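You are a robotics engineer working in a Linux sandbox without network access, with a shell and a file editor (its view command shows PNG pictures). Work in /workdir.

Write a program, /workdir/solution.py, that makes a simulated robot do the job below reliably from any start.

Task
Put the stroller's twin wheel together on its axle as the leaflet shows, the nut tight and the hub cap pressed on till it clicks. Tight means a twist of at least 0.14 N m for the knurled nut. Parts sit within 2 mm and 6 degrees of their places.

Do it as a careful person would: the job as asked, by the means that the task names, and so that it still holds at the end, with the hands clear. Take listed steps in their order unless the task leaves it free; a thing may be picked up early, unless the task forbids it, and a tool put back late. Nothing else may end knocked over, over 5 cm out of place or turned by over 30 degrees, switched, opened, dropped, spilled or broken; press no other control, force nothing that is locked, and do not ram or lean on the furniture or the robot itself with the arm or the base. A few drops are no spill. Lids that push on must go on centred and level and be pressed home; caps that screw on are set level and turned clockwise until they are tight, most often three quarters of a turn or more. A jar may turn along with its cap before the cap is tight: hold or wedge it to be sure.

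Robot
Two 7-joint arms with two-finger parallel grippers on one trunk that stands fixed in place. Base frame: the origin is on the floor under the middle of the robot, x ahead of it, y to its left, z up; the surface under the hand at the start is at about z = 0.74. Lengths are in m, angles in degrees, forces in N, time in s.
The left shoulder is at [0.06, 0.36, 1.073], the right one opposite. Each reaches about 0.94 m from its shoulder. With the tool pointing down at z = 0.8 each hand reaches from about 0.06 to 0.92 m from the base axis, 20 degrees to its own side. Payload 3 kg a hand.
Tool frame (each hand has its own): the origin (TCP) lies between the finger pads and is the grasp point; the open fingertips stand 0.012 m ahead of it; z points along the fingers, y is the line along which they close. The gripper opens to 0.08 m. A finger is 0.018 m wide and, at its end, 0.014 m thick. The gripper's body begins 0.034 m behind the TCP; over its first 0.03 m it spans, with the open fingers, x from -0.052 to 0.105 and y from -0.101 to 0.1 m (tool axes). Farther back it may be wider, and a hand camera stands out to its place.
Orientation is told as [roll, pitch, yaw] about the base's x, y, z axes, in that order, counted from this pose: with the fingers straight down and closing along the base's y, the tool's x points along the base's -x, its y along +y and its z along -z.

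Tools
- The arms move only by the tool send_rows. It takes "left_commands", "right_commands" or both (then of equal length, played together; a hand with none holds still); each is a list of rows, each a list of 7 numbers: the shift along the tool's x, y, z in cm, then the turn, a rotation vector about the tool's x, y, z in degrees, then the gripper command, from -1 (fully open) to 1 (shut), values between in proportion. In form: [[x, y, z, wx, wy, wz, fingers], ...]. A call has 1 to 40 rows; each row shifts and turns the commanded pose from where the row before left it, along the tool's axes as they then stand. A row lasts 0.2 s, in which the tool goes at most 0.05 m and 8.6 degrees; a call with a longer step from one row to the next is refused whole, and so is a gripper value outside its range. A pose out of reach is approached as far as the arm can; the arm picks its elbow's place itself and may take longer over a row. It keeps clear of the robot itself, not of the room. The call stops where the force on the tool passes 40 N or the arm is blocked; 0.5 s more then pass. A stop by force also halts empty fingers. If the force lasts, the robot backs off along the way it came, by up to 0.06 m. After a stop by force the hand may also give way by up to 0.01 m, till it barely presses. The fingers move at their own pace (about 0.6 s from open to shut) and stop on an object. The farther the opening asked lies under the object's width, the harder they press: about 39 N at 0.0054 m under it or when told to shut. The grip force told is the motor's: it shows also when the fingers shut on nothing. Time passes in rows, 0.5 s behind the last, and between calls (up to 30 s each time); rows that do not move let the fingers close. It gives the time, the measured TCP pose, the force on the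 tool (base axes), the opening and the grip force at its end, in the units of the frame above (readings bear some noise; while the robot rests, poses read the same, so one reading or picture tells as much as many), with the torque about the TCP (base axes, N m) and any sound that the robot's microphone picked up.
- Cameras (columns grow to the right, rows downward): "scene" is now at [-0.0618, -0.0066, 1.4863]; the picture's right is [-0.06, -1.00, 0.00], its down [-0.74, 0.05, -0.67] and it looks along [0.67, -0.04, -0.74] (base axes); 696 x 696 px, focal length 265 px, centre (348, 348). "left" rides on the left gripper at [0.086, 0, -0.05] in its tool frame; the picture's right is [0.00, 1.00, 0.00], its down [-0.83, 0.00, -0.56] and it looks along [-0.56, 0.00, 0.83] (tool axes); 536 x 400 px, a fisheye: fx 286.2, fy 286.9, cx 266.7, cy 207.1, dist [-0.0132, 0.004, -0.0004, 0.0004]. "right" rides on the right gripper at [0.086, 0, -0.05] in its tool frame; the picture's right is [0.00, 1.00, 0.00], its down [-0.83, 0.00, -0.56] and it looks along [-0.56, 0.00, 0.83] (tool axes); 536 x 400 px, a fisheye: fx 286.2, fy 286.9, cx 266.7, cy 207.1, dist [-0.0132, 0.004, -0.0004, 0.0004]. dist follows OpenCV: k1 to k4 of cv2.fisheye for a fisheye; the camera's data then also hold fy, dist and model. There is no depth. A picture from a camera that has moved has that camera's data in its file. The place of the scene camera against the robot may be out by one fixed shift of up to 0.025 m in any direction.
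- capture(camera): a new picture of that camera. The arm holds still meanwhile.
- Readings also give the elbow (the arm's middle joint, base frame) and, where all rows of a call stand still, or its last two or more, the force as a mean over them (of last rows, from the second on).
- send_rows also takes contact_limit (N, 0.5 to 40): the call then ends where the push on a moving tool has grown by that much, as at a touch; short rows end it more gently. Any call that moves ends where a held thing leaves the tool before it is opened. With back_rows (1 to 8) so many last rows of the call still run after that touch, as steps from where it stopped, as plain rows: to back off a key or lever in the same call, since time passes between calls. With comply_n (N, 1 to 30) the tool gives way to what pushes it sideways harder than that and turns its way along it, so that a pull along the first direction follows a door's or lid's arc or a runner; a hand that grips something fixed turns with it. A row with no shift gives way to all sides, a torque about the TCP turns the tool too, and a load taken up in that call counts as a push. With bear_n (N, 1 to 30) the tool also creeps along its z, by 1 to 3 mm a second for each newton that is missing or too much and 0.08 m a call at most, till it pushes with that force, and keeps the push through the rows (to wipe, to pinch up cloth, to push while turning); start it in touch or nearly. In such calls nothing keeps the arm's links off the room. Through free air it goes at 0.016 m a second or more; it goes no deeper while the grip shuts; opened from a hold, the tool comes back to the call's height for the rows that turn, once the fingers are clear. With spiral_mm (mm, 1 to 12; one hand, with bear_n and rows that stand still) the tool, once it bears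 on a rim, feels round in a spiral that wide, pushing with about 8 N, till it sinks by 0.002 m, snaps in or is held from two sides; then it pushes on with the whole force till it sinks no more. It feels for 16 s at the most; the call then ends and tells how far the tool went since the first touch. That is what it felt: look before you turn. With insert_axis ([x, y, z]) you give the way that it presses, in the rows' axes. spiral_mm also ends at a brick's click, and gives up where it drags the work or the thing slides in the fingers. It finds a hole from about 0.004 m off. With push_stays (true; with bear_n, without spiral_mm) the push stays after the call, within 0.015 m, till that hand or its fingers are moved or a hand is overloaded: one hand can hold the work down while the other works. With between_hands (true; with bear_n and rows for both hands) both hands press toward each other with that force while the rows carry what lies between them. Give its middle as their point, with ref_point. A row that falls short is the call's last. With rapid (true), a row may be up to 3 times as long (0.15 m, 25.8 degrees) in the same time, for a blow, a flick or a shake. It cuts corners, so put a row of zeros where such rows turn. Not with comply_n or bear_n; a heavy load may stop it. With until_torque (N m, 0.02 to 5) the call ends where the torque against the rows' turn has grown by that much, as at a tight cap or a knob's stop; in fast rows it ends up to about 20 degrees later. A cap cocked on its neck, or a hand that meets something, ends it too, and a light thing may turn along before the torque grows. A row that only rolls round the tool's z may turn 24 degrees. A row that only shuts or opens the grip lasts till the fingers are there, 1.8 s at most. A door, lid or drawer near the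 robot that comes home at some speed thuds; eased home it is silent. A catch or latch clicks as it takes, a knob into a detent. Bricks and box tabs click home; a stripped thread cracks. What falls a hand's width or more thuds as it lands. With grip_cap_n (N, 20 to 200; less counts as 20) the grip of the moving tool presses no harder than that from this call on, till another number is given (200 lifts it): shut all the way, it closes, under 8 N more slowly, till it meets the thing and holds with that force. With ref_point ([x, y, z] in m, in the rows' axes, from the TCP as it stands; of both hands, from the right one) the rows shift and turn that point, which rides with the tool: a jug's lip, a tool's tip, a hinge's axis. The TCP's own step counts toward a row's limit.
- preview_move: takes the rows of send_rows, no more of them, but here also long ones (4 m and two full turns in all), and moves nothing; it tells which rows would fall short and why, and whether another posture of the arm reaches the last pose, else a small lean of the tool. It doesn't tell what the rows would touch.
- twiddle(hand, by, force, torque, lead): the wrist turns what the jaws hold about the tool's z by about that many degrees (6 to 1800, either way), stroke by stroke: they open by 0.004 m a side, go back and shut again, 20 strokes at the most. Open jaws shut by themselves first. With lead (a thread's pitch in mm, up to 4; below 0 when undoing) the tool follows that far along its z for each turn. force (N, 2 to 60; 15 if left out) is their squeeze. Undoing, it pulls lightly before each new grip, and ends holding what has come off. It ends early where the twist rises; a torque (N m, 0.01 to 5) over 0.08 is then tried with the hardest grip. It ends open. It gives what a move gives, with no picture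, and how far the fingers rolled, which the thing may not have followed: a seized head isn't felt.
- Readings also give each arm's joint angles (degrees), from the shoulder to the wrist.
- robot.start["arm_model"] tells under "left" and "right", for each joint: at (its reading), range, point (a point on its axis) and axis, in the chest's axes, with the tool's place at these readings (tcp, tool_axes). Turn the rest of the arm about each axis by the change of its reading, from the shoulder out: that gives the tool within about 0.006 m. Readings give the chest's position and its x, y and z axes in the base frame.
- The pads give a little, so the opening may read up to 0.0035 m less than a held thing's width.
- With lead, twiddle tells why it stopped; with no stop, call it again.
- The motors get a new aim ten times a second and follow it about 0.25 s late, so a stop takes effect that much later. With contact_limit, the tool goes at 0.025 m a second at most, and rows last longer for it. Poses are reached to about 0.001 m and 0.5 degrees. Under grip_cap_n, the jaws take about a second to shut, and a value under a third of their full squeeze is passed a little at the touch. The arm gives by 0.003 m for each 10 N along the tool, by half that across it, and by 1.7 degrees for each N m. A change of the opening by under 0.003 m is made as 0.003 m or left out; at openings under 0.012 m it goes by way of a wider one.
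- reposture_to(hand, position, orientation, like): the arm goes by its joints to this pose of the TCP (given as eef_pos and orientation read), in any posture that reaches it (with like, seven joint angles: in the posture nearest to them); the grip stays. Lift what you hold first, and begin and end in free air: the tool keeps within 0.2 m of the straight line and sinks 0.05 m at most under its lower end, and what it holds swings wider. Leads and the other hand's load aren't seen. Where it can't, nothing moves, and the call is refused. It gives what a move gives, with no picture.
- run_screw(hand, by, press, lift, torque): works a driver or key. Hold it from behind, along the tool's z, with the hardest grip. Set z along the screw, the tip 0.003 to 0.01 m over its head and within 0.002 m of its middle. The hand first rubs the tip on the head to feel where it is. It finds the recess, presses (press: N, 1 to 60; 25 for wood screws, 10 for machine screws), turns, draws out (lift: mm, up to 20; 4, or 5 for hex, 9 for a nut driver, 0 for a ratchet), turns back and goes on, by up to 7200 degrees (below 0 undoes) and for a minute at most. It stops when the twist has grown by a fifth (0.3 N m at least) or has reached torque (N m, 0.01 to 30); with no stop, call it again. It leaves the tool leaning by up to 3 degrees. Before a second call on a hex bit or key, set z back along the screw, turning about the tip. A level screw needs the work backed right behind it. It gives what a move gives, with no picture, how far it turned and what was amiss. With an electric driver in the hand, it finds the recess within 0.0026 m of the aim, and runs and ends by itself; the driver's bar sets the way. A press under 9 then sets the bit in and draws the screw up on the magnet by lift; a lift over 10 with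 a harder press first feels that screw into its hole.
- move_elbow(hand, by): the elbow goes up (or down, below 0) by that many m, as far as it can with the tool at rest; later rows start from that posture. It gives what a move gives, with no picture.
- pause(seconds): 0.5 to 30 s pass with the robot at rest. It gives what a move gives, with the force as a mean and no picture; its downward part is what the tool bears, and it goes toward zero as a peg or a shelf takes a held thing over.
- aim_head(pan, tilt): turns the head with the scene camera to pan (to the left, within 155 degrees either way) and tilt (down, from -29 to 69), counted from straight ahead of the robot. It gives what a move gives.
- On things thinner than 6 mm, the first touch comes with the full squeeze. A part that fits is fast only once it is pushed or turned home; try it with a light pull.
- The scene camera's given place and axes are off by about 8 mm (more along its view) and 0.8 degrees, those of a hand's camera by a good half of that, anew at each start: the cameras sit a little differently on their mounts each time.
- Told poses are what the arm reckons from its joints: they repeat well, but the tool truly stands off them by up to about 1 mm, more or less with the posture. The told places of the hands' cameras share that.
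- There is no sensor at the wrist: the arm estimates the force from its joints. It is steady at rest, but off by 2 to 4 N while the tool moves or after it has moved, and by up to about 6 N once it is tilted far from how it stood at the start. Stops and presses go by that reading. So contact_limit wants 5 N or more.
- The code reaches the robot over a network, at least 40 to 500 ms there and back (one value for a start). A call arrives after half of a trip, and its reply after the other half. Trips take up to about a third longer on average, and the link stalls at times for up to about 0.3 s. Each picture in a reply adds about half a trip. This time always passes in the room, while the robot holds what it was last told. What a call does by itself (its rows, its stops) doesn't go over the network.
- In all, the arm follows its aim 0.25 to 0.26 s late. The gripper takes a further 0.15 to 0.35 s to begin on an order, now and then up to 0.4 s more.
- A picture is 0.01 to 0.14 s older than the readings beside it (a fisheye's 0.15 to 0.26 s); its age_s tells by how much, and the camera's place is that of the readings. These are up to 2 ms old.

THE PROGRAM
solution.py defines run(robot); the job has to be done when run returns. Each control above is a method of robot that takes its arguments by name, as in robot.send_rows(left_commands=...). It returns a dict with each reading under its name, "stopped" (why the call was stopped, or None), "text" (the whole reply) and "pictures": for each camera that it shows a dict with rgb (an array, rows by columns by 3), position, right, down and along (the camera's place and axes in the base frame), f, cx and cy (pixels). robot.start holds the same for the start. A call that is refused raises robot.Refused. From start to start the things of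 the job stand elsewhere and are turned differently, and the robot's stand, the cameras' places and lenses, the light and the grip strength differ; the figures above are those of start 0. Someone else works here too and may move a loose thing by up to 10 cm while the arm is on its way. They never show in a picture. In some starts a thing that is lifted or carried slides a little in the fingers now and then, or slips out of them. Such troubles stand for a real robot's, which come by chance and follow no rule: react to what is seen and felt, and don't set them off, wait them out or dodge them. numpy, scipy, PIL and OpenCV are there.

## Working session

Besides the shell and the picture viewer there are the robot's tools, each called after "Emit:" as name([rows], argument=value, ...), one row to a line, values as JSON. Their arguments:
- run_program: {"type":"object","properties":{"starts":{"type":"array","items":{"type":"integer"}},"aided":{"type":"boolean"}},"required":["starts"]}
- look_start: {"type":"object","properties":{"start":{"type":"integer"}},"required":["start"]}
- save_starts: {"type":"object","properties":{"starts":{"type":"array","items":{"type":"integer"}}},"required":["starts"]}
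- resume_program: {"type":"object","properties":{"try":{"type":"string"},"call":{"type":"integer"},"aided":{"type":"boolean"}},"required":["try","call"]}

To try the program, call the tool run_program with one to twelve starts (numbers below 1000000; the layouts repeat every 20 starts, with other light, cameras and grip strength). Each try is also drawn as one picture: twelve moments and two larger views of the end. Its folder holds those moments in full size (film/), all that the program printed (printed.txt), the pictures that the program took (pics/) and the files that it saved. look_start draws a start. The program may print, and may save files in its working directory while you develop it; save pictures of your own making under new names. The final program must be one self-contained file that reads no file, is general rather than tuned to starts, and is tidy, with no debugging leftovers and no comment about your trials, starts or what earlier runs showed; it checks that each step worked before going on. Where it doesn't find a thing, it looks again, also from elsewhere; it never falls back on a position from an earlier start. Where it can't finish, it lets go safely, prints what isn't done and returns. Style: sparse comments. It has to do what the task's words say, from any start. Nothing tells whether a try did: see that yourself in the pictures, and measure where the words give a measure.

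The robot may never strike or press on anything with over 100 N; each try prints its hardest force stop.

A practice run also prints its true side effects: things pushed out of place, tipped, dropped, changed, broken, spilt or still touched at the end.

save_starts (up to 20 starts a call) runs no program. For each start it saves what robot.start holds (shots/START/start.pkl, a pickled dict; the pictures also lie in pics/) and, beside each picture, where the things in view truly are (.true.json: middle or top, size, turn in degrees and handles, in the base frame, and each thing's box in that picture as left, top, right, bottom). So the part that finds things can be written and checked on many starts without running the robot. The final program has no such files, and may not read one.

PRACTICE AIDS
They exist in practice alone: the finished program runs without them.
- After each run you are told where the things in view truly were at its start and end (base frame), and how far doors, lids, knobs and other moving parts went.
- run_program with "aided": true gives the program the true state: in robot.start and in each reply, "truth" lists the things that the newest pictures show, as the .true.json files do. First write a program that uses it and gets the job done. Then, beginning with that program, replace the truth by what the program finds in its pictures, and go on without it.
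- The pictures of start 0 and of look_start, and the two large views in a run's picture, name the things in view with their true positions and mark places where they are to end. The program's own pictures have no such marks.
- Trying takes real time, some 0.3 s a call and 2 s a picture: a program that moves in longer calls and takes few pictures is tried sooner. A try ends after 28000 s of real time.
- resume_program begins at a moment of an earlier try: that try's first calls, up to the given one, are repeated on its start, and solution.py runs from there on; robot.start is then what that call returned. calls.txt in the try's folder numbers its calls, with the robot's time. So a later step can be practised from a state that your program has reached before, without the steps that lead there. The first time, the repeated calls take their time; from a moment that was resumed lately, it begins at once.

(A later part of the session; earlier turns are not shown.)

Emit:
run_program(starts=[3,5,6,19,1,2,8,11,14,15,18], aided=true)

```text
start 3: the program ran to its end; ended at 1826 s after 992 calls; force stops 0; side effects: none; picture: runs/018_start3/film.png
truly, at the start (base frame, m): axle wheel middle [0.668, 0.035, 0.807], turned -90.0 degrees; brake ring middle [0.585, 0.17, 0.754], turned -171.0 degrees; nylon washer middle [0.623, 0.26, 0.759], turned -90.0 degrees; ball bearing middle [0.693, 0.295, 0.761], turned -90.0 degrees; spacer sleeve middle [0.874, 0.257, 0.746], turned -91.0 degrees; ball bearing middle [0.693, 0.355, 0.761], turned -90.0 degrees; nylon washer middle [0.623, 0.315, 0.759], turned -90.0 degrees; loose wheel middle [0.767, -0.177, 0.763], turned -122.0 degrees; nylon washer middle [0.623, 0.37, 0.759], turned -90.0 degrees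; leg bracket middle [0.821, 0.135, 0.766], turned 108.0 degrees; knurled nut middle [0.552, -0.036, 0.753], turned 58.0 degrees; hub cap middle [0.706, -0.323, 0.765], turned 47.0 degrees; blue work board middle [0.708, 0.035, 0.749], turned -90.0 degrees
truly, at the end (base frame, m): axle wheel middle [0.67, 0.036, 0.807], turned -95.0 degrees; brake ring middle [0.67, 0.036, 0.78], turned 156.0 degrees; loose wheel middle [0.67, 0.035, 0.838], turned -94.0 degrees; nylon washer middle [0.67, 0.035, 0.853], turned -150.0 degrees; leg bracket middle [0.671, 0.037, 0.805], turned -106.0 degrees; knurled nut middle [0.67, 0.036, 0.862], turned -172.0 degrees; hub cap middle [0.67, 0.035, 0.859], turned 90.0 degrees
truly, parts that move: shoe proofer bottle trigger turns from 0 (shut) to 20 (open) degrees: -0 at the start, -0 to -0 on the way, -0 at the end
The twin wheel is assembled, with the nut tight and the cap clicked on.
cpu 43 s; flags:  539 #313 p57 !! stopped in row 18 (left hand): the held thing left the tool; the commanded pose is now the me |  539 #313 p57 SETBACK the spacer sleeve slipped out of the fingers |  795 #434 p73 SETBACK the spacer sleeve could not be gripped squarely spirals 2

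start 5: the program ran to its end; ended at 1183 s after 757 calls; force stops 0; side effects: none; picture: runs/018_start5/film.png
truly, at the start (base frame, m): axle wheel middle [0.604, -0.003, 0.807], turned 89.0 degrees; brake ring middle [0.434, 0.047, 0.744], turned -163.0 degrees; nylon washer middle [0.573, 0.21, 0.759], turned -90.0 degrees; ball bearing middle [0.643, 0.245, 0.761], turned -90.0 degrees; spacer sleeve middle [0.598, 0.166, 0.761], turned -71.0 degrees; ball bearing middle [0.643, 0.305, 0.761], turned -90.0 degrees; nylon washer middle [0.573, 0.265, 0.759], turned -90.0 degrees; loose wheel middle [0.667, -0.205, 0.763], turned 30.0 degrees; nylon washer middle [0.573, 0.32, 0.759], turned -90.0 degrees; leg bracket middle [0.766, 0.194, 0.766], turned 86.0 degrees; knurled nut middle [0.514, -0.13, 0.756], turned 51.0 degrees; hub cap middle [0.489, -0.317, 0.76], turned -166.0 degrees; blue work board middle [0.658, -0.015, 0.749], turned -90.0 degrees
truly, at the end (base frame, m): axle wheel middle [0.604, -0.001, 0.807], turned 91.0 degrees; brake ring middle [0.604, -0.001, 0.78], turned -164.0 degrees; loose wheel middle [0.605, -0.001, 0.838], turned 64.0 degrees; nylon washer middle [0.605, -0.001, 0.853], turned -175.0 degrees; leg bracket middle [0.604, 0.0, 0.805], turned -44.0 degrees; knurled nut middle [0.604, -0.001, 0.862], turned -164.0 degrees; hub cap middle [0.605, -0.001, 0.859], turned -76.0 degrees
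The twin wheel is assembled, with the nut tight and the cap clicked on.
cpu 27 s; flags:  422 #296 p57 !! stopped in row 3 (left hand): the held thing left the tool; the commanded pose is now the mea |  422 #296 p57 SETBACK the leg bracket slipped out of the fingers spirals 2

start 6: the program ran to its end; ended at 1330 s after 730 calls; force stops 0; side effects: none; picture: runs/018_start6/film.png
truly, at the start (base frame, m): axle wheel middle [0.482, -0.117, 0.804], turned -137.0 degrees; brake ring middle [0.405, 0.034, 0.744], turned 23.0 degrees; nylon washer middle [0.573, 0.16, 0.759], turned -90.0 degrees; ball bearing middle [0.643, 0.195, 0.761], turned -90.0 degrees; spacer sleeve middle [0.633, 0.151, 0.761], turned 81.0 degrees; ball bearing middle [0.643, 0.255, 0.761], turned -90.0 degrees; nylon washer middle [0.573, 0.215, 0.759], turned -90.0 degrees; loose wheel middle [0.693, -0.265, 0.763], turned -70.0 degrees; nylon washer middle [0.573, 0.27, 0.759], turned -90.0 degrees; leg bracket middle [0.71, 0.063, 0.766], turned -14.0 degrees; knurled nut middle [0.509, 0.018, 0.756], turned 118.0 degrees; hub cap middle [0.574, -0.418, 0.765], turned 104.0 degrees; blue work board middle [0.658, -0.065, 0.749], turned -90.0 degrees; twin wheel leaflet middle [0.936, -0.037, 0.873], turned -92.0 degrees
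truly, at the end (base frame, m): axle wheel middle [0.613, -0.083, 0.807], turned -141.0 degrees; brake ring middle [0.613, -0.083, 0.78], turned 15.0 degrees; loose wheel middle [0.613, -0.083, 0.838], turned -62.0 degrees; leg bracket middle [0.613, -0.081, 0.805], turned -93.0 degrees; knurled nut middle [0.613, -0.083, 0.862], turned -105.0 degrees; hub cap middle [0.613, -0.083, 0.859], turned 155.0 degrees; blue work board middle [0.659, -0.066, 0.749], turned -90.0 degrees
The twin wheel is assembled, with the nut tight and the cap clicked on.
cpu 27 s; flags:  spirals 4

start 19: the program ran to its end; ended at 1204 s after 744 calls; force stops 0; side effects: none; picture: runs/018_start19/film.png
truly, at the start (base frame, m): axle wheel middle [0.619, -0.07, 0.807], turned -90.0 degrees; brake ring middle [0.532, 0.052, 0.754], turned -88.0 degrees; nylon washer middle [0.572, 0.155, 0.759], turned -90.0 degrees; ball bearing middle [0.642, 0.191, 0.761], turned -90.0 degrees; spacer sleeve middle [0.574, 0.108, 0.761], turned 127.0 degrees; ball bearing middle [0.641, 0.251, 0.761], turned -90.0 degrees; nylon washer middle [0.572, 0.21, 0.759], turned -90.0 degrees; loose wheel middle [0.724, -0.266, 0.763], turned -163.0 degrees; nylon washer middle [0.571, 0.265, 0.759], turned -90.0 degrees; leg bracket middle [0.769, 0.06, 0.766], turned -110.0 degrees; knurled nut middle [0.502, -0.16, 0.752], turned 93.0 degrees; hub cap middle [0.498, -0.373, 0.761], turned -88.0 degrees; blue work board middle [0.659, -0.069, 0.749], turned -90.0 degrees; twin wheel leaflet middle [0.938, -0.065, 0.873], turned -90.0 degrees
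truly, at the end (base frame, m): axle wheel middle [0.621, -0.068, 0.807], turned -93.0 degrees; brake ring middle [0.621, -0.068, 0.78], turned -108.0 degrees; loose wheel middle [0.621, -0.068, 0.838], turned -123.0 degrees; nylon washer middle [0.621, -0.068, 0.853], turned 164.0 degrees; leg bracket middle [0.622, -0.067, 0.805], turned -107.0 degrees; knurled nut middle [0.621, -0.068, 0.862], turned -119.0 degrees; hub cap middle [0.621, -0.068, 0.859], turned 6.0 degrees; blue work board middle [0.66, -0.069, 0.749], turned -90.0 degrees
The twin wheel is assembled, with the nut tight and the cap clicked on.
cpu 26 s; flags:  spirals 1

start 1: the program ran to its end; ended at 1188 s after 737 calls; force stops 0; side effects: none; picture: runs/018_start1/film.png
truly, at the start (base frame, m): axle wheel middle [0.606, -0.086, 0.807], turned -99.0 degrees; brake ring middle [0.693, 0.039, 0.754], turned 87.0 degrees; nylon washer middle [0.623, 0.16, 0.759], turned -90.0 degrees; ball bearing middle [0.693, 0.195, 0.761], turned -90.0 degrees; spacer sleeve middle [0.802, 0.23, 0.761], turned -105.0 degrees; ball bearing middle [0.693, 0.255, 0.761], turned -90.0 degrees; nylon washer middle [0.623, 0.215, 0.759], turned -90.0 degrees; loose wheel middle [0.781, -0.239, 0.763], turned 85.0 degrees; nylon washer middle [0.623, 0.27, 0.759], turned -90.0 degrees; leg bracket middle [0.796, 0.036, 0.766], turned -68.0 degrees; knurled nut middle [0.612, 0.027, 0.756], turned 64.0 degrees; hub cap middle [0.548, -0.372, 0.762], turned 131.0 degrees; blue work board middle [0.708, -0.065, 0.749], turned -90.0 degrees; twin wheel leaflet middle [0.983, -0.093, 0.873], turned -93.0 degrees
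truly, at the end (base frame, m): axle wheel middle [0.609, -0.086, 0.807], turned -104.0 degrees; brake ring middle [0.608, -0.086, 0.78], turned 68.0 degrees; loose wheel middle [0.609, -0.086, 0.838], turned 125.0 degrees; leg bracket middle [0.609, -0.084, 0.805], turned -95.0 degrees; knurled nut middle [0.609, -0.086, 0.862], turned -163.0 degrees; hub cap middle [0.609, -0.086, 0.859], turned -134.0 degrees; blue work board middle [0.709, -0.065, 0.749], turned -90.0 degrees
The twin wheel is assembled, with the nut tight and the cap clicked on.
cpu 26 s; flags:  spirals 1

start 2: the program ran to its end; ended at 543 s after 351 calls; force stops 0; side effects: none; picture: runs/018_start2/film.png
truly, at the start (base frame, m): axle wheel middle [0.718, -0.015, 0.807], turned -90.0 degrees; brake ring middle [0.551, 0.048, 0.744], turned 43.0 degrees; nylon washer middle [0.673, 0.21, 0.759], turned -90.0 degrees; ball bearing middle [0.743, 0.245, 0.761], turned -90.0 degrees; spacer sleeve middle [0.796, 0.276, 0.761], turned 178.0 degrees; ball bearing middle [0.743, 0.305, 0.761], turned -90.0 degrees; nylon washer middle [0.673, 0.265, 0.759], turned -90.0 degrees; loose wheel middle [0.846, -0.212, 0.763], turned -175.0 degrees; nylon washer middle [0.673, 0.32, 0.759], turned -90.0 degrees; leg bracket middle [0.848, 0.108, 0.766], turned 85.0 degrees; knurled nut middle [0.571, -0.108, 0.746], turned -165.0 degrees; hub cap middle [0.629, -0.355, 0.765], turned -158.0 degrees; blue work board middle [0.758, -0.015, 0.749], turned -90.0 degrees
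truly, at the end (base frame, m): axle wheel middle [0.718, -0.015, 0.807], turned -90.0 degrees; brake ring middle [0.718, -0.015, 0.78], turned 33.0 degrees; nylon washer middle [0.718, -0.014, 0.785], turned -119.0 degrees; ball bearing middle [0.718, -0.015, 0.79], turned -123.0 degrees; spacer sleeve middle [0.796, 0.276, 0.761], turned 178.0 degrees; ball bearing middle [0.743, 0.305, 0.761], turned -90.0 degrees; nylon washer middle [0.673, 0.265, 0.759], turned -90.0 degrees; loose wheel middle [0.846, -0.212, 0.763], turned -175.0 degrees; nylon washer middle [0.673, 0.32, 0.759], turned -90.0 degrees; leg bracket middle [0.848, 0.108, 0.766], turned 85.0 degrees; knurled nut middle [0.571, -0.108, 0.746], turned -165.0 degrees; hub cap middle [0.629, -0.355, 0.765], turned -158.0 degrees
Not finished: the spacer sleeve could not be put in its place. Still to go on: spacer sleeve, leg bracket, bearing, washer, loose wheel, washer, knurled nut, hub cap.
cpu 19 s; flags:  319 #218 p46 SETBACK the fingers met something at the spacer sleeve |  358 #242 p51 SETBACK the fingers met something at the spacer sleeve |  395 #265 p56 SETBACK the fingers met something at the spacer sleeve |  430 #286 p61 SETBACK the fingers met something at the spacer sleeve |  464 #305 p66 SETBACK the fingers met something at the spacer sleeve |  503 #329 p71 SETBACK the fingers met something at the spacer sleeve |  537 #349 p76 SETBACK the fingers met something at the spacer sleeve spirals 1

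start 8: the program ran to its end; ended at 1279 s after 825 calls; force stops 1, the hardest at 40 N; side effects: none; picture: runs/018_start8/film.png
truly, at the start (base frame, m): axle wheel middle [0.576, 0.07, 0.804], turned 138.0 degrees; brake ring middle [0.546, -0.104, 0.744], turned 91.0 degrees; nylon washer middle [0.673, 0.21, 0.759], turned -90.0 degrees; ball bearing middle [0.743, 0.245, 0.761], turned -90.0 degrees; spacer sleeve middle [0.721, 0.191, 0.761], turned -102.0 degrees; ball bearing middle [0.743, 0.305, 0.761], turned -90.0 degrees; nylon washer middle [0.673, 0.265, 0.759], turned -90.0 degrees; loose wheel middle [0.807, -0.179, 0.763], turned 89.0 degrees; nylon washer middle [0.673, 0.32, 0.759], turned -90.0 degrees; leg bracket middle [0.854, 0.155, 0.766], turned 85.0 degrees; knurled nut middle [0.697, -0.113, 0.756], turned 59.0 degrees; hub cap middle [0.619, -0.378, 0.765], turned 66.0 degrees; blue work board middle [0.758, -0.015, 0.749], turned -90.0 degrees
truly, at the end (base frame, m): axle wheel middle [0.52, 0.089, 0.797], turned 138.0 degrees; brake ring middle [0.52, 0.088, 0.77], turned 119.0 degrees; loose wheel middle [0.521, 0.089, 0.828], turned 122.0 degrees; nylon washer middle [0.52, 0.089, 0.843], turned -129.0 degrees; leg bracket middle [0.519, 0.09, 0.795], turned -49.0 degrees; knurled nut middle [0.52, 0.089, 0.852], turned -130.0 degrees; hub cap middle [0.521, 0.089, 0.849], turned 120.0 degrees
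The twin wheel is assembled, with the nut tight and the cap clicked on.
cpu 29 s; flags:  833 #577 p110 !! stopped in row 9 (right hand): the held thing left the tool; the commanded pose is now the m |  833 #577 p110 SETBACK the knurled nut slipped out of the fingers spirals 4

start 11: the program ran to its end; ended at 1155 s after 723 calls; force stops 0; side effects: none; picture: runs/018_start11/film.png
truly, at the start (base frame, m): axle wheel middle [0.668, -0.065, 0.807], turned -90.0 degrees; brake ring middle [0.574, 0.067, 0.754], turned 75.0 degrees; nylon washer middle [0.623, 0.16, 0.759], turned -90.0 degrees; ball bearing middle [0.693, 0.195, 0.761], turned -90.0 degrees; spacer sleeve middle [0.835, 0.196, 0.761], turned -113.0 degrees; ball bearing middle [0.693, 0.255, 0.761], turned -90.0 degrees; nylon washer middle [0.623, 0.215, 0.759], turned -90.0 degrees; loose wheel middle [0.77, -0.257, 0.763], turned -116.0 degrees; nylon washer middle [0.623, 0.27, 0.759], turned -90.0 degrees; leg bracket middle [0.81, 0.02, 0.766], turned 80.0 degrees; knurled nut middle [0.513, -0.081, 0.746], turned 68.0 degrees; hub cap middle [0.592, -0.379, 0.765], turned 150.0 degrees; blue work board middle [0.708, -0.065, 0.749], turned -90.0 degrees
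truly, at the end (base frame, m): axle wheel middle [0.672, -0.063, 0.807], turned -94.0 degrees; brake ring middle [0.672, -0.063, 0.78], turned 51.0 degrees; loose wheel middle [0.671, -0.063, 0.838], turned -79.0 degrees; nylon washer middle [0.671, -0.063, 0.853], turned -125.0 degrees; leg bracket middle [0.671, -0.062, 0.805], turned -52.0 degrees; knurled nut middle [0.672, -0.063, 0.862], turned -126.0 degrees; hub cap middle [0.671, -0.063, 0.859], turned -160.0 degrees; blue work board middle [0.709, -0.065, 0.749], turned -90.0 degrees
The twin wheel is assembled, with the nut tight and the cap clicked on.
cpu 27 s; flags:  418 #284 p57 SETBACK the leg bracket is not where it was spirals 0

start 14: the program ran to its end; ended at 1345 s after 839 calls; force stops 0; side effects: none; picture: runs/018_start14/film.png
truly, at the start (base frame, m): axle wheel middle [0.668, -0.069, 0.807], turned -89.0 degrees; brake ring middle [0.543, 0.052, 0.751], turned -71.0 degrees; nylon washer middle [0.62, 0.156, 0.759], turned -89.0 degrees; ball bearing middle [0.689, 0.192, 0.761], turned -89.0 degrees; spacer sleeve middle [0.775, 0.277, 0.761], turned 136.0 degrees; ball bearing middle [0.689, 0.252, 0.761], turned -89.0 degrees; nylon washer middle [0.619, 0.211, 0.759], turned -89.0 degrees; loose wheel middle [0.804, -0.271, 0.763], turned 91.0 degrees; nylon washer middle [0.618, 0.266, 0.759], turned -89.0 degrees; leg bracket middle [0.81, 0.033, 0.766], turned -76.0 degrees; knurled nut middle [0.551, -0.094, 0.752], turned -87.0 degrees; hub cap middle [0.677, -0.448, 0.765], turned -109.0 degrees; blue work board middle [0.708, -0.068, 0.749], turned -89.0 degrees
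truly, at the end (base frame, m): axle wheel middle [0.67, -0.066, 0.807], turned -88.0 degrees; brake ring middle [0.67, -0.065, 0.78], turned -162.0 degrees; loose wheel middle [0.67, -0.066, 0.838], turned 132.0 degrees; nylon washer middle [0.67, -0.066, 0.853], turned -118.0 degrees; leg bracket middle [0.67, -0.065, 0.805], turned -86.0 degrees; knurled nut middle [0.67, -0.066, 0.862], turned 76.0 degrees; hub cap middle [0.67, -0.066, 0.859], turned -58.0 degrees; blue work board middle [0.709, -0.067, 0.749], turned -89.0 degrees
truly, parts that move: shoe proofer bottle trigger turns from 0 (shut) to 20 (open) degrees: -0 at the start, -0 to -0 on the way, -0 at the end
The twin wheel is assembled, with the nut tight and the cap clicked on.
cpu 30 s; flags:  253 #184 p38 !! stopped in row 6 (left hand): the held thing left the tool; the commanded pose is now the mea |  253 #184 p38 SETBACK the bearing slipped out of the fingers |  547 #367 p67 !! stopped in row 4 (left hand): the held thing left the tool; the commanded pose is now the mea |  547 #367 p67 SETBACK the leg bracket slipped out of the fingers spirals 1

start 15: the program ran to its end; ended at 1383 s after 864 calls; force stops 0; side effects: none; picture: runs/018_start15/film.png
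truly, at the start (base frame, m): axle wheel middle [0.59, -0.138, 0.805], turned -167.0 degrees; brake ring middle [0.671, 0.095, 0.754], turned 2.0 degrees; nylon washer middle [0.673, 0.21, 0.759], turned -90.0 degrees; ball bearing middle [0.743, 0.245, 0.761], turned -90.0 degrees; spacer sleeve middle [0.884, 0.288, 0.761], turned -147.0 degrees; ball bearing middle [0.743, 0.305, 0.761], turned -90.0 degrees; nylon washer middle [0.673, 0.265, 0.759], turned -90.0 degrees; loose wheel middle [0.793, -0.215, 0.763], turned -70.0 degrees; nylon washer middle [0.673, 0.32, 0.759], turned -90.0 degrees; leg bracket middle [0.788, -0.022, 0.766], turned 7.0 degrees; knurled nut middle [0.617, 0.018, 0.756], turned 108.0 degrees; hub cap middle [0.698, -0.371, 0.765], turned 90.0 degrees; blue work board middle [0.758, -0.015, 0.749], turned -90.0 degrees
truly, at the end (base frame, m): axle wheel middle [0.459, -0.08, 0.797], turned -169.0 degrees; brake ring middle [0.459, -0.08, 0.77], turned -22.0 degrees; loose wheel middle [0.46, -0.08, 0.828], turned -42.0 degrees; leg bracket middle [0.458, -0.078, 0.795], turned -78.0 degrees; knurled nut middle [0.459, -0.08, 0.852], turned -87.0 degrees; hub cap middle [0.46, -0.08, 0.849], turned 140.0 degrees
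truly, parts that move: shoe proofer bottle trigger turns from 0 (shut) to 20 (open) degrees: -0 at the start, -0 to -0 on the way, -0 at the end
The twin wheel is assembled, with the nut tight and the cap clicked on.
cpu 35 s; flags:  355 #244 p51 SETBACK the spacer sleeve is not where it was |  504 #328 p66 SETBACK the left hand fell short of its aim spirals 1

start 18: the program ran to its end; ended at 1315 s after 793 calls; force stops 0; side effects: none; picture: runs/018_start18/film.png
truly, at the start (base frame, m): axle wheel middle [0.523, -0.019, 0.803], turned -22.0 degrees; brake ring middle [0.695, 0.084, 0.754], turned -141.0 degrees; nylon washer middle [0.62, 0.163, 0.759], turned -89.0 degrees; ball bearing middle [0.689, 0.199, 0.761], turned -89.0 degrees; spacer sleeve middle [0.795, 0.289, 0.761], turned 45.0 degrees; ball bearing middle [0.688, 0.259, 0.761], turned -89.0 degrees; nylon washer middle [0.619, 0.218, 0.759], turned -89.0 degrees; loose wheel middle [0.776, -0.189, 0.763], turned -167.0 degrees; nylon washer middle [0.618, 0.273, 0.759], turned -89.0 degrees; leg bracket middle [0.83, 0.04, 0.766], turned 79.0 degrees; knurled nut middle [0.609, -0.178, 0.756], turned -146.0 degrees; hub cap middle [0.605, -0.382, 0.765], turned 42.0 degrees; blue work board middle [0.709, -0.06, 0.749], turned -89.0 degrees
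truly, at the end (base frame, m): axle wheel middle [0.46, -0.023, 0.797], turned -23.0 degrees; brake ring middle [0.46, -0.023, 0.77], turned -167.0 degrees; loose wheel middle [0.46, -0.023, 0.828], turned -134.0 degrees; nylon washer middle [0.46, -0.023, 0.843], turned -101.0 degrees; leg bracket middle [0.461, -0.022, 0.795], turned -110.0 degrees; knurled nut middle [0.46, -0.023, 0.852], turned 28.0 degrees; hub cap middle [0.46, -0.023, 0.849], turned 92.0 degrees; blue work board middle [0.709, -0.06, 0.749], turned -89.0 degrees
The twin wheel is assembled, with the nut tight and the cap clicked on.
cpu 28 s; flags:  spirals 5
```

```bash
cd /workdir && cat dev/lg.sh; dev/lg.sh 018_start2 195 270 260; cat dev/call.py; cat dev/crop.py
```

```text
#!/bin/bash
# usage: lg.sh run from_call to_call [width]
awk -v a=$2 -v b=$3 '{n=substr($2,2)+0; if(n>=a && n<=b) print}' /workdir/runs/$1/log.txt | sed -e 's/the commanded pose is now.*//' -e 's/^ *[0-9]* //' -e 's/ q0.00//' | tr -s ' ' | cut -c1-${4:-170}
#202 p43 axle left moved [ 0.03 -0.39] share 0.97 [0.97 0.97]
#202 p43 dz -0.3 dxy 0.3 tilt 4.4 share 0.65 colour 1.00
#202 p43 dz -0.3 dxy 0.3 tilt 4.4 share 0.65 colour 1.00
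#202 p43 dz 0.0 dxy 0.2 tilt 4.6 share 0.58 colour 1.00
#202 p43 dz -0.3 dxy 0.5 tilt 8.4 share 0.62 colour 1.00
#202 p43 on axle -0.3 [beari 0.718,-0.016,0.7902 t0 err -0.2,-0.5,0.2 T0]
#202 p43 == spacer sleeve
#208 p45 inspect [sleev 0.796,0.275,0.7610 t0 q0.71 err 0.1,-0.6,-0.0 T0]
#208 p45 grip left [-53. 0. 0.] open 0.031 firm 1 gr 0 cost 0.0 [sleev 0.796,0.275,0.7610 t0 q0.64 err 0.1,-0.6,-0.0 T0]
#212 p46 pregrasp [-0.53 0.3 -0. ] share 0.82
#218 p46 touch 4.8
#218 p46 SETBACK the fingers met something at the spacer sleeve
#225 p48 axle left moved [-0.09 0.08] share 0.95 [0.95 0.95]
#231 p50 inspect [sleev 0.796,0.276,0.7610 t0 q0.80 err -0.0,-0.5,0.0 T0]
#231 p50 grip left [-50. 0. -0.] open 0.031 firm 1 gr 0 cost 0.0 [sleev 0.796,0.276,0.7610 t0 q0.64 err -0.0,-0.5,0.0 T0]
#235 p51 pregrasp [-0.46 -0.08 -0. ] share 0.83
#242 p51 touch 4.9
#242 p51 SETBACK the fingers met something at the spacer sleeve
#249 p53 axle left moved [ 0.11 -0.02] share 0.96 [0.96 0.96]
#255 p55 inspect [sleev 0.796,0.276,0.7610 t0 q0.76 err 0.2,-0.4,-0.0 T0]
#255 p55 grip left [-50. 0. 0.] open 0.031 firm 1 gr 0 cost 0.0 [sleev 0.796,0.276,0.7610 t0 q0.64 err 0.2,-0.4,-0.0 T0]
#259 p56 pregrasp [-0.32 -0.17 0. ] share 0.86
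#265 p56 touch 4.8
#265 p56 SETBACK the fingers met something at the spacer sleeve
import pickle,sys,numpy as np
np.set_printoptions(suppress=True,precision=2,linewidth=200)
log=pickle.load(open(f'/workdir/runs/{sys.argv[1]}/tap.pkl','rb'))
for n in range(int(sys.argv[2]),int(sys.argv[3])+1):
    name,k,r=log[n]
    hand='left' if 'left_commands' in k or k.get('camera')=='left' or k.get('hand')=='left' else 'right'
    rows=k.get(hand+'_commands')
    opts={a:b for a,b in k.items() if 'commands' not in a}
    if name=='capture': print(n,'capture',hand); continue
    print(n,name,hand,len(rows) if rows else '',np.array(rows)[:,:6].sum(0) if rows else '',round(rows[-1][6],2) if rows else '',opts,'->','t%.0f'%r['time_s'],r[hand+'_eef_pos'],r[hand+'_orientation'],'F',r[hand+'_wrist_force'],'M',r[hand+'_moment'],'w',r[hand+'_grip_width'],(r['stopped'] or '')[:int(sys.argv[4]) if len(sys.argv)>4 else 60],r.get('heard') or '')
import sys,glob,cv2,numpy as np
from data import sheet,label
ims=[]
for a in sys.argv[3:]:
    run,p,*box=a.split(':')
    f=sorted(glob.glob(f'/workdir/runs/{run}/pics/*.png')); f=[x for x in f if not x.split('/')[-1].startswith('000_')]
    import pickle
    log=pickle.load(open(f'/workdir/runs/{run}/tap.pkl','rb')) if not ims or run!=last else log; last=run
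    pics=[list(r['pictures'].values())[0]['rgb'] for n,k,r in log if n=='capture']
    im=np.ascontiguousarray(pics[int(p)][:,:,::-1])
    if box:
        x,y,h=map(int,box); im=im[max(y-h,0):y+h,max(x-h,0):x+h]
    s=int(sys.argv[2]); im=cv2.resize(im,(s*im.shape[1]//im.shape[0],s),interpolation=cv2.INTER_CUBIC)
    ims.append(label(im,a[4:]))
W=max(i.shape[1] for i in ims); ims=[cv2.copyMakeBorder(i,0,0,0,W-i.shape[1],0) for i in ims]
sheet(ims,int(sys.argv[1]),'/tmp/a.png')
```

View /workdir/runs/018_start2/film.png

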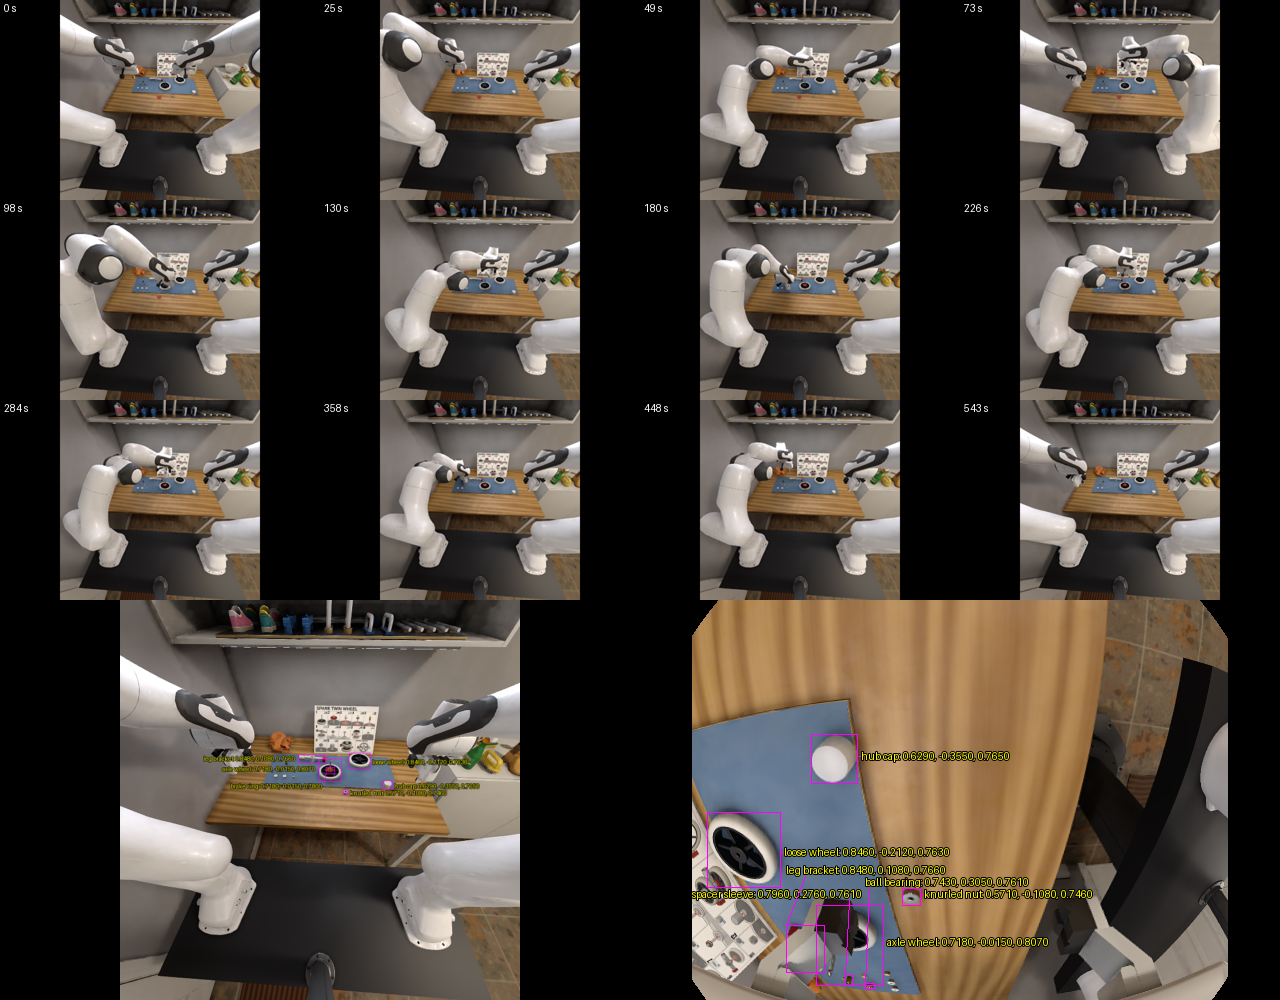

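```bash
cd /workdir/dev && python3 call.py 018_start2 209 219 200; python3 crop.py 2 480 018_start2:44 018_start2:45 018_start2:46 018_start2:51
```

```text
209 send_rows left 7 [ 3.39  2.98  0.   -0.    0.   46.29] -1.0 {} -> t301 [0.7959, 0.275, 0.922] [0.3, 0.4, -52.9] F [0.2, -0.1, -0.8] M [-0.04, 0.09, -0.02] w 0.0801  
210 send_rows left 26 [-0.   0.  12.8 -0.  -0.  -0. ] -1.0 {'contact_limit': 10} -> t306 [0.7955, 0.2751, 0.7945] [0.3, 0.4, -52.8] F [1.0, -0.2, -0.2] M [-0.12, -0.02, 0.05] w 0.0801  
211 send_rows left 2 [0. 0. 0. 0. 0. 0.] -1.0 {} -> t308 [0.7952, 0.2749, 0.7937] [0.3, 0.4, -52.8] F [0.2, -0.3, 0.2] M [-0.04, -0.1, 0.1] w 0.0801  
212 capture left
213 send_rows left 3 [ 0.06 -0.02  0.   -0.   -0.   -0.  ] 0.22 {} -> t310 [0.7952, 0.2758, 0.7938] [0.3, 0.4, -52.8] F [0.9, -0.6, 0.7] M [-0.03, 0.05, 0.16] w 0.0314  
214 send_rows left 2 [-0.03  0.02  0.14  0.24 -0.32  0.08] 0.22 {} -> t311 [0.7952, 0.2758, 0.7926] [0.0, 0.0, -52.8] F [-0.2, 0.1, -1.0] M [-0.1, -0.02, 0.05] w 0.0314  
215 send_rows left 2 [-0.02  0.01  0.03  0.    0.    0.  ] 0.22 {} -> t312 [0.7953, 0.2758, 0.7927] [0.0, 0.0, -52.8] F [-0.1, 0.1, -1.1] M [-0.1, -0.01, 0.05] w 0.0314  
216 send_rows left 2 [-0.01  0.    0.03  0.    0.    0.  ] 0.22 {} -> t313 [0.7952, 0.2759, 0.7916] [0.0, 0.0, -52.8] F [0.8, 0.1, -1.4] M [-0.06, 0.1, 0.11] w 0.0314  
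217 send_rows left 2 [-0.01  0.   -0.01  0.    0.    0.  ] 0.22 {} -> t314 [0.7953, 0.2759, 0.7918] [0.0, 0.0, -52.8] F [0.8, 0.1, -1.4] M [-0.05, 0.11, 0.12] w 0.0314  
218 send_rows left 22 [-0.   0.   2.6 -0.  -0.  -0. ] 0.22 {'contact_limit': 7} -> t319 [0.7955, 0.2756, 0.7708] [0.0, 0.0, -52.8] F [0.0, -0.5, -0.9] M [-0.08, 0.03, 0.19] w 0.0314 stopped in row 22 (left hand): the force on the tool changed by as much as was asked; the commanded pose now lies on the row's line, as far along as the tool got 
219 send_rows left 15 [  0.     0.   -14.92   0.     0.     0.  ] 0.22 {} -> t323 [0.7958, 0.2759, 0.9196] [0.0, 0.0, -52.8] F [0.3, -0.1, -1.3] M [-0.13, 0.02, 0.07] w 0.0314  
```

View /tmp/a.png

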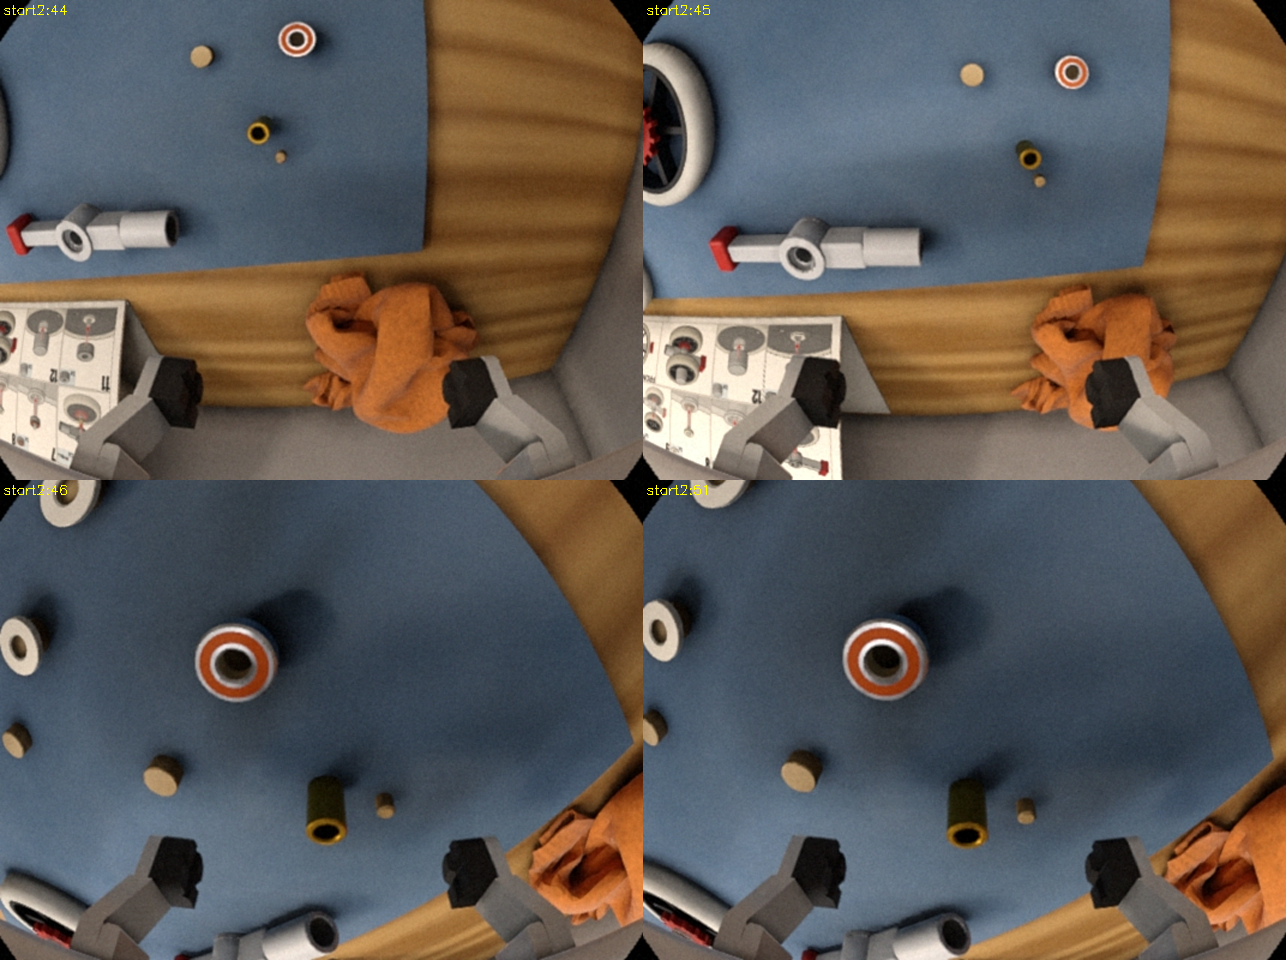

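```bash
cd /workdir && dev/lg.sh 018_start3 195 520 200 | grep -v "dz " | grep -v "axle .* moved" | head -90
```

```text
#198 p43 on axle -0.9 [beari 0.667,0.035,0.7897 t0 err -0.7,0.3,-0.3 T0]
#198 p43 == spacer sleeve
#204 p45 inspect [sleev 0.873,0.257,0.7467 t89 q0.58 err -0.9,0.4,0.7 T90]
#204 p45 ROOM [brack 0.822,0.126,0.7660 t0 q0.67 err 1.3,-9.1,0.0 T0]
#210 p47 inspect [brack 0.820,0.136,0.7660 t0 q0.65 err -1.0,1.0,0.0 T0]
#210 p47 grip left [-23. -4. -0.] open 0.056 firm 0 gr 0 cost 13.9 [brack 0.820,0.136,0.7660 t0 q0.67 err -1.0,1.0,0.0 T0]
#214 p48 pregrasp [-0.4 0.34 -0. ] share 0.65
#224 p48 took 0.0366 [brack 0.820,0.136,0.7861 t0 err -0.9,1.1,20.1 T0]
#228 p48 laid [ 0.45 -1.26 0.38] [-23. -4. -0.] [brack 0.434,0.073,0.7564 t0 err -386.6,-62.2,-9.6 T0]
#238 p50 inspect [sleev 0.873,0.257,0.7469 t90 q0.54 err -1.2,0.3,0.9 T90]
#238 p50 grip left [-10. -16. 0.] open 0.031 firm 0 gr 1 cost 18.8 [sleev 0.873,0.257,0.7469 t90 q0.70 err -1.2,0.3,0.9 T90]
#242 p51 pregrasp [ 1.52 -0.16 0. ] share 0.31
#249 p51 touch -0.5
#253 p51 took 0.0121 [sleev 0.874,0.257,0.7672 t86 err -0.3,0.2,21.2 T90]
#257 p51 laid [ 0.04 0.01 -0.47] [-85. 43. 0.] [sleev 0.744,0.220,0.7625 t27 err -130.0,-37.0,16.5 T90]
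#267 p53 inspect [sleev 0.743,0.232,0.7568 t89 q0.65 err -0.4,-0.1,0.8 T90]
#267 p53 grip left [-85. -16. 0.] open 0.031 firm 0 gr 1 cost 15.2 [sleev 0.743,0.232,0.7568 t89 q0.70 err -0.4,-0.1,0.8 T90]
#271 p54 pregrasp [ 0.02 0.21 -0. ] share 0.57
#282 p54 took 0.0121 [sleev 0.742,0.233,0.7762 t91 err -0.7,0.7,20.2 T90]
#286 p54 laid [-0.86 -0.91 -0.01] [-190. 43. 0.] [sleev 0.713,0.229,0.7630 t32 err -29.8,-2.9,7.0 T90]
#296 p56 inspect [sleev 0.723,0.227,0.7566 t89 q0.74 err -0.5,0.4,0.6 T90]
#296 p56 grip left [-10. -16. 0.] open 0.031 firm 0 gr 1 cost 15.4 [sleev 0.723,0.227,0.7566 t89 q0.70 err -0.5,0.4,0.6 T90]
#300 p57 pregrasp [-0.49 -0.31 -0. ] share 0.70
#311 p57 took 0.0121 [sleev 0.723,0.227,0.7759 t90 err -0.9,-0.2,19.9 T90]
#313 p57 !! stopped in row 18 (left hand): the held thing left the tool; 
#313 p57 HEARD thud
#313 p57 SETBACK the spacer sleeve slipped out of the fingers
#327 p61 inspect [sleev 0.537,0.270,0.7466 t89 q0.76 err -0.4,0.5,0.6 T90]
#333 p63 inspect [sleev 0.537,0.270,0.7469 t89 q0.78 err -0.4,0.5,0.9 T90]
#333 p63 grip left [-31. 16. 0.] open 0.023 firm 0 gr 1 cost 23.9 [sleev 0.537,0.270,0.7469 t89 q0.70 err -0.4,0.5,0.9 T90]
#337 p64 pregrasp [ 0.53 -0.21 -0. ] share 0.58
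#344 p64 touch -0.5
#348 p64 took 0.0121 [sleev 0.537,0.270,0.7663 t87 err 0.2,0.0,20.3 T90]
#352 p64 laid [ 0.23 -1.03 -1.6 ] [-121. 44. 0.] [sleev 0.496,0.301,0.7500 t60 err -40.8,30.9,4.0 T90]
#362 p66 inspect [sleev 0.497,0.304,0.7470 t90 q0.61 err -0.8,0.7,1.0 T90]
#362 p66 grip left [-120. -12. 0.] open 0.031 firm 0 gr 1 cost 15.6 [sleev 0.497,0.304,0.7470 t90 q0.70 err -0.8,0.7,1.0 T90]
#366 p67 pregrasp [ 0.87 -0.33 -0. ] share 0.36
#369 p67 touch -0.4
#373 p67 took 0.0121 [sleev 0.498,0.304,0.7666 t89 err -0.2,0.9,20.6 T90]
#377 p67 laid [ 0.2 0.87 -0.12] [-121. 43. 0.] [sleev 0.474,0.309,0.7529 t35 err -23.8,5.9,6.9 T90]
#387 p69 inspect [sleev 0.478,0.318,0.7470 t90 q0.59 err -0.5,0.8,1.0 T90]
#387 p69 grip left [-120. -12. 0.] open 0.031 firm 0 gr 1 cost 15.6 [sleev 0.478,0.318,0.7470 t90 q0.70 err -0.5,0.8,1.0 T90]
#391 p70 pregrasp [1.31 0.5 0. ] share 0.42
#394 p70 touch -0.4
#398 p70 took 0.0121 [sleev 0.479,0.318,0.7672 t90 err 0.4,0.8,21.2 T90]
#402 p70 laid [0.83 0.23 0.7 ] [-120. 43. 0.] [sleev 0.429,0.346,0.7537 t35 err -50.2,29.2,7.7 T90]
#412 p72 inspect [sleev 0.432,0.353,0.7470 t90 q0.53 err -0.9,0.4,1.0 T90]
#412 p72 grip left [-121. -16. 0.] open 0.031 firm 0 gr 1 cost 15.5 [sleev 0.432,0.353,0.7470 t90 q0.70 err -0.9,0.4,1.0 T90]
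#416 p73 pregrasp [0.93 0.26 0. ] share 0.43
#422 p73 touch -0.5
#426 p73 took 0.0121 [sleev 0.433,0.354,0.7674 t90 err -0.2,1.0,21.4 T90]
#430 p73 laid [-0.37 -0.04 0.48] [-166. 51. 0.] [sleev 0.572,0.418,0.7633 t23 err 138.6,65.0,17.3 T90]
#434 p73 SETBACK the spacer sleeve could not be gripped squarely
#435 p73 elbow 0.090 [0.73 0.05 0.92]
#436 p73 to 0.021 [0.73 0.05 0.92]
#447 p77 inspect [sleev 0.567,0.417,0.7610 t0 q0.71 err -0.1,0.0,-0.0 T0]
#447 p77 grip left [-42. 0. 0.] open 0.031 firm 1 gr 0 cost 0.0 [sleev 0.567,0.417,0.7610 t0 q0.70 err -0.1,0.0,-0.0 T0]
#451 p78 pregrasp [-0.24 0.3 -0. ] share 0.86
#461 p78 took 0.013 [sleev 0.566,0.417,0.7803 t0 err -0.7,0.5,19.3 T0]
#469 p80 in hand [-0.2 -0.1 -0.2 0.2 -0.5 0. ] share 0.70 [sleev 0.667,0.034,0.8872 t0 err -0.4,0.3,0.2 T0]
#473 p80 enter False 7.6 [-0.5, 0.0, 1.5]
#475 p81 in hand [-0. 0.1 -0.2 -0.2 0.2 -0. ] share 0.84 [sleev 0.668,0.035,0.8679 t0 err -0.5,0.3,-0.1 T0]
#475 p81 entered? off 0.2 sunk 7.3 tilt 0.1
#476 p81 sink False -1.5 [0.9, -0.5, 1.1]
#486 p83 on axle -0.8 [sleev 0.667,0.036,0.8044 t0 err -0.6,0.5,-0.6 T0]
#486 p83 == leg bracket
#493 p85 inspect [nut 0.552,-0.035,0.7530 t35 q0.88 err 0.4,1.2,-0.0 T36 axleyaw [-90.0]]
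#493 p85 grip right [ -1. -11. -0.] open 0.037 firm 0 gr 1 cost 13.5 [nut 0.552,-0.035,0.7530 t35 q0.64 err 0.4,1.2,-0.0 T36 axleyaw [-90.0]]
#497 p86 pregrasp [ 0.02 0.05 -0. ] share 0.59
#504 p86 touch -0.8
#508 p86 took 0.0271 [nut 0.553,-0.035,0.7726 t34 err 1.1,0.7,19.6 T36 axleyaw [-90.0]]
#512 p86 laid [0.87 0.17 0.35] [-1. 24. -0.] [nut 0.505,-0.080,0.7463 t0 err -47.1,-43.8,-6.7 T36 axleyaw [-90.0]]
```

```bash
cd /workdir && dev/lg.sh 018_start15 230 400 200 | grep -v "dz " | grep -v "axle .* moved" | head -50; echo; dev/lg.sh 018_start11 270 310 200 | grep -v "dz " | head -20; cat dev/offline.py
```

```text
#234 p48 on axle -0.8 [beari 0.460,-0.080,0.7797 t0 err 0.9,0.4,-0.3 T0]
#234 p48 == spacer sleeve
#240 p50 inspect [sleev 0.885,0.289,0.7610 t0 q0.87 err 1.0,0.9,-0.0 T0]
#240 p50 grip left [-12. -16. 0.] open 0.031 firm 1 gr 0 cost 2.0 [sleev 0.885,0.289,0.7610 t0 q0.53 err 1.0,0.9,-0.0 T0]
#244 p51 pregrasp [-0.02 1.31 -0. ] share 0.00
#244 p51 SETBACK the spacer sleeve is not where it was
#257 p55 inspect [sleev 0.818,0.348,0.7568 t90 q0.65 err 1.4,0.9,0.8 T90]
#263 p57 inspect [sleev 0.818,0.348,0.7568 t89 q0.72 err 1.3,1.2,0.8 T90]
#263 p57 grip left [-37. -16. 0.] open 0.031 firm 0 gr 1 cost 15.2 [sleev 0.818,0.348,0.7568 t89 q0.53 err 1.3,1.2,0.8 T90]
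#267 p58 pregrasp [ 0.33 0.2 -0. ] share 0.69
#273 p58 touch 0.7
#277 p58 took 0.0119 [sleev 0.819,0.349,0.7770 t90 err 1.9,1.9,21.0 T90]
#281 p58 laid [ 0.5 -0.35 -1.16] [53. 45. -0.] [sleev 0.733,0.102,0.7619 t29 err -84.5,-245.4,5.9 T90]
#291 p60 inspect [sleev 0.728,0.095,0.7501 t125 q0.52 err 2.5,1.3,-5.9 T90]
#291 p60 ROOM
#298 p62 inspect [brack 0.790,-0.022,0.7660 t0 q0.63 err 2.0,-0.2,0.0 T0]
#298 p62 grip right [19. -4. 0.] open 0.056 firm 1 gr 0 cost 1.3 [brack 0.790,-0.022,0.7660 t0 q0.80 err 2.0,-0.2,0.0 T0]
#302 p63 pregrasp [-1.46 -0.51 -0. ] share 0.65
#308 p63 took 0.0367 [brack 0.789,-0.023,0.7855 t0 err 0.8,-0.8,19.5 T0]
#312 p63 laid [ 0.3 -0.76 2.08] [19. -4. 0.] [brack 0.484,-0.293,0.7581 t0 err -303.7,-270.8,-7.9 T0]
#323 p65 inspect [sleev 0.728,0.094,0.7568 t89 q0.62 err 1.6,0.5,0.8 T90]
#323 p65 grip left [-126. -24. 0.] open 0.031 firm 0 gr 1 cost 15.1 [sleev 0.728,0.094,0.7568 t89 q0.53 err 1.6,0.5,0.8 T90]
#327 p66 pregrasp [-1.31 -0.31 -0. ] share 0.42
#328 p66 SETBACK the left hand fell short of its aim
#342 p70 inspect [sleev 0.729,0.092,0.7470 t90 q0.62 err 2.7,-2.3,-9.0 T90]
#342 p70 ROOM
#348 p72 inspect [sleev 0.728,0.095,0.7569 t90 q0.65 err 1.7,0.7,0.9 T90]
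#348 p72 grip left [-128. -24. 0.] open 0.031 firm 0 gr 1 cost 15.0 [sleev 0.728,0.095,0.7569 t90 q0.53 err 1.7,0.7,0.9 T90]
#349 p72 elbow 0.053 [0.73 0.1 0.92]
#350 p72 to 0.030 [0.73 0.09 0.92]
#353 p73 pregrasp [-0.24 -0.22 -0. ] share 0.62
#360 p73 touch 0.6
#364 p73 took 0.0119 [sleev 0.727,0.095,0.7771 t90 err 1.4,1.3,21.1 T90]
#368 p73 laid [ 0.75 -0.07 1.69] [-173. 52. 0.] [sleev 0.633,0.120,0.7641 t15 err -93.3,25.9,8.1 T90]
#378 p75 inspect [sleev 0.630,0.120,0.7610 t0 q0.69 err 1.2,0.1,-0.0 T180]
#378 p75 grip left [-65. 0. -0.] open 0.031 firm 1 gr 0 cost 0.0 [sleev 0.630,0.120,0.7610 t0 q0.53 err 1.2,0.1,-0.0 T180]
#382 p76 pregrasp [0.03 0.51 0. ] share 0.71
#392 p76 took 0.0132 [sleev 0.630,0.121,0.7806 t0 err 0.7,0.7,19.6 T180]
#400 p78 in hand [-0.1 0.8 -0.3 0.1 -0.8 0. ] share 0.51 [sleev 0.460,-0.079,0.8789 t1 err 1.6,0.7,-0.1 T180]

#280 p56 inspect [brack 0.810,0.021,0.7660 t0 q0.64 err 0.1,0.9,0.0 T0]
#280 p56 grip left [-75. -16. 0.] open 0.056 firm 0 gr 0 cost 13.8 [brack 0.810,0.021,0.7660 t0 q0.72 err 0.1,0.9,0.0 T0]
#284 p57 pregrasp [-1.73 0.27 -0. ] share 0.05
#284 p57 SETBACK the leg bracket is not where it was
#291 p59 axle left moved [0.17 0.11] share 0.92 [0.92 0.92]
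#297 p61 inspect [brack 0.795,0.100,0.7660 t0 q0.70 err 0.8,0.9,0.0 T0]
#303 p63 inspect [brack 0.795,0.100,0.7660 t0 q0.68 err 0.6,0.5,0.0 T0]
#303 p63 grip left [-103. 0. 0.] open 0.056 firm 1 gr 0 cost 0.3 [brack 0.795,0.100,0.7660 t0 q0.72 err 0.6,0.5,0.0 T0]
#307 p64 pregrasp [ 0.25 0.92 -0. ] share 0.60
import sys; sys.path.insert(0,'/workdir/dev')
from data import *
C=load_src(); MM=1e-3; np.set_printoptions(suppress=True,precision=3,linewidth=200)
def captures(run):
    log=pickle.load(open(f'/workdir/runs/{run}/tap.pkl','rb'))
    out=[]
    for n,(name,k,r) in enumerate(log):
        if name=='capture':
            h=k['camera']; pr=log[n-1][2]
            ro,pi,ya=pr[h+'_orientation']; pic=r['pictures'][h]; pic['truth']=r.get('truth')
            out.append((h,pic,C.tool_pose(pr[h+'_eef_pos'],ya,pi,ro),pr[h+'_grip_width']))
    return log,out
class Fake:
    pass
def stock(run):
    log,caps=captures(run); rb=Fake(); rb.start=log[0][2]
    job=C.Job(rb); job.k=0
    def view(i):
        h,pic,tool,w=caps[i]; arm=[a for a in job.arms if a.hand==h][0]
        return C.View(pic,tool,w,arm.mount_fix,arm.cast)
    def vf(arm,place,yaw):
        job.k+=1; assert caps[job.k-1][0]==arm.hand; return view(job.k-1)
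    job.view_from=vf; job.view=view; job.caps=caps
    job.take_stock(*C.SURVEYS[0])
    return job
def show(t): return '%s %s tilt %.0f q%.2f'%(t.kind.name,t.middle,t.pose.tilt,t.score)
```

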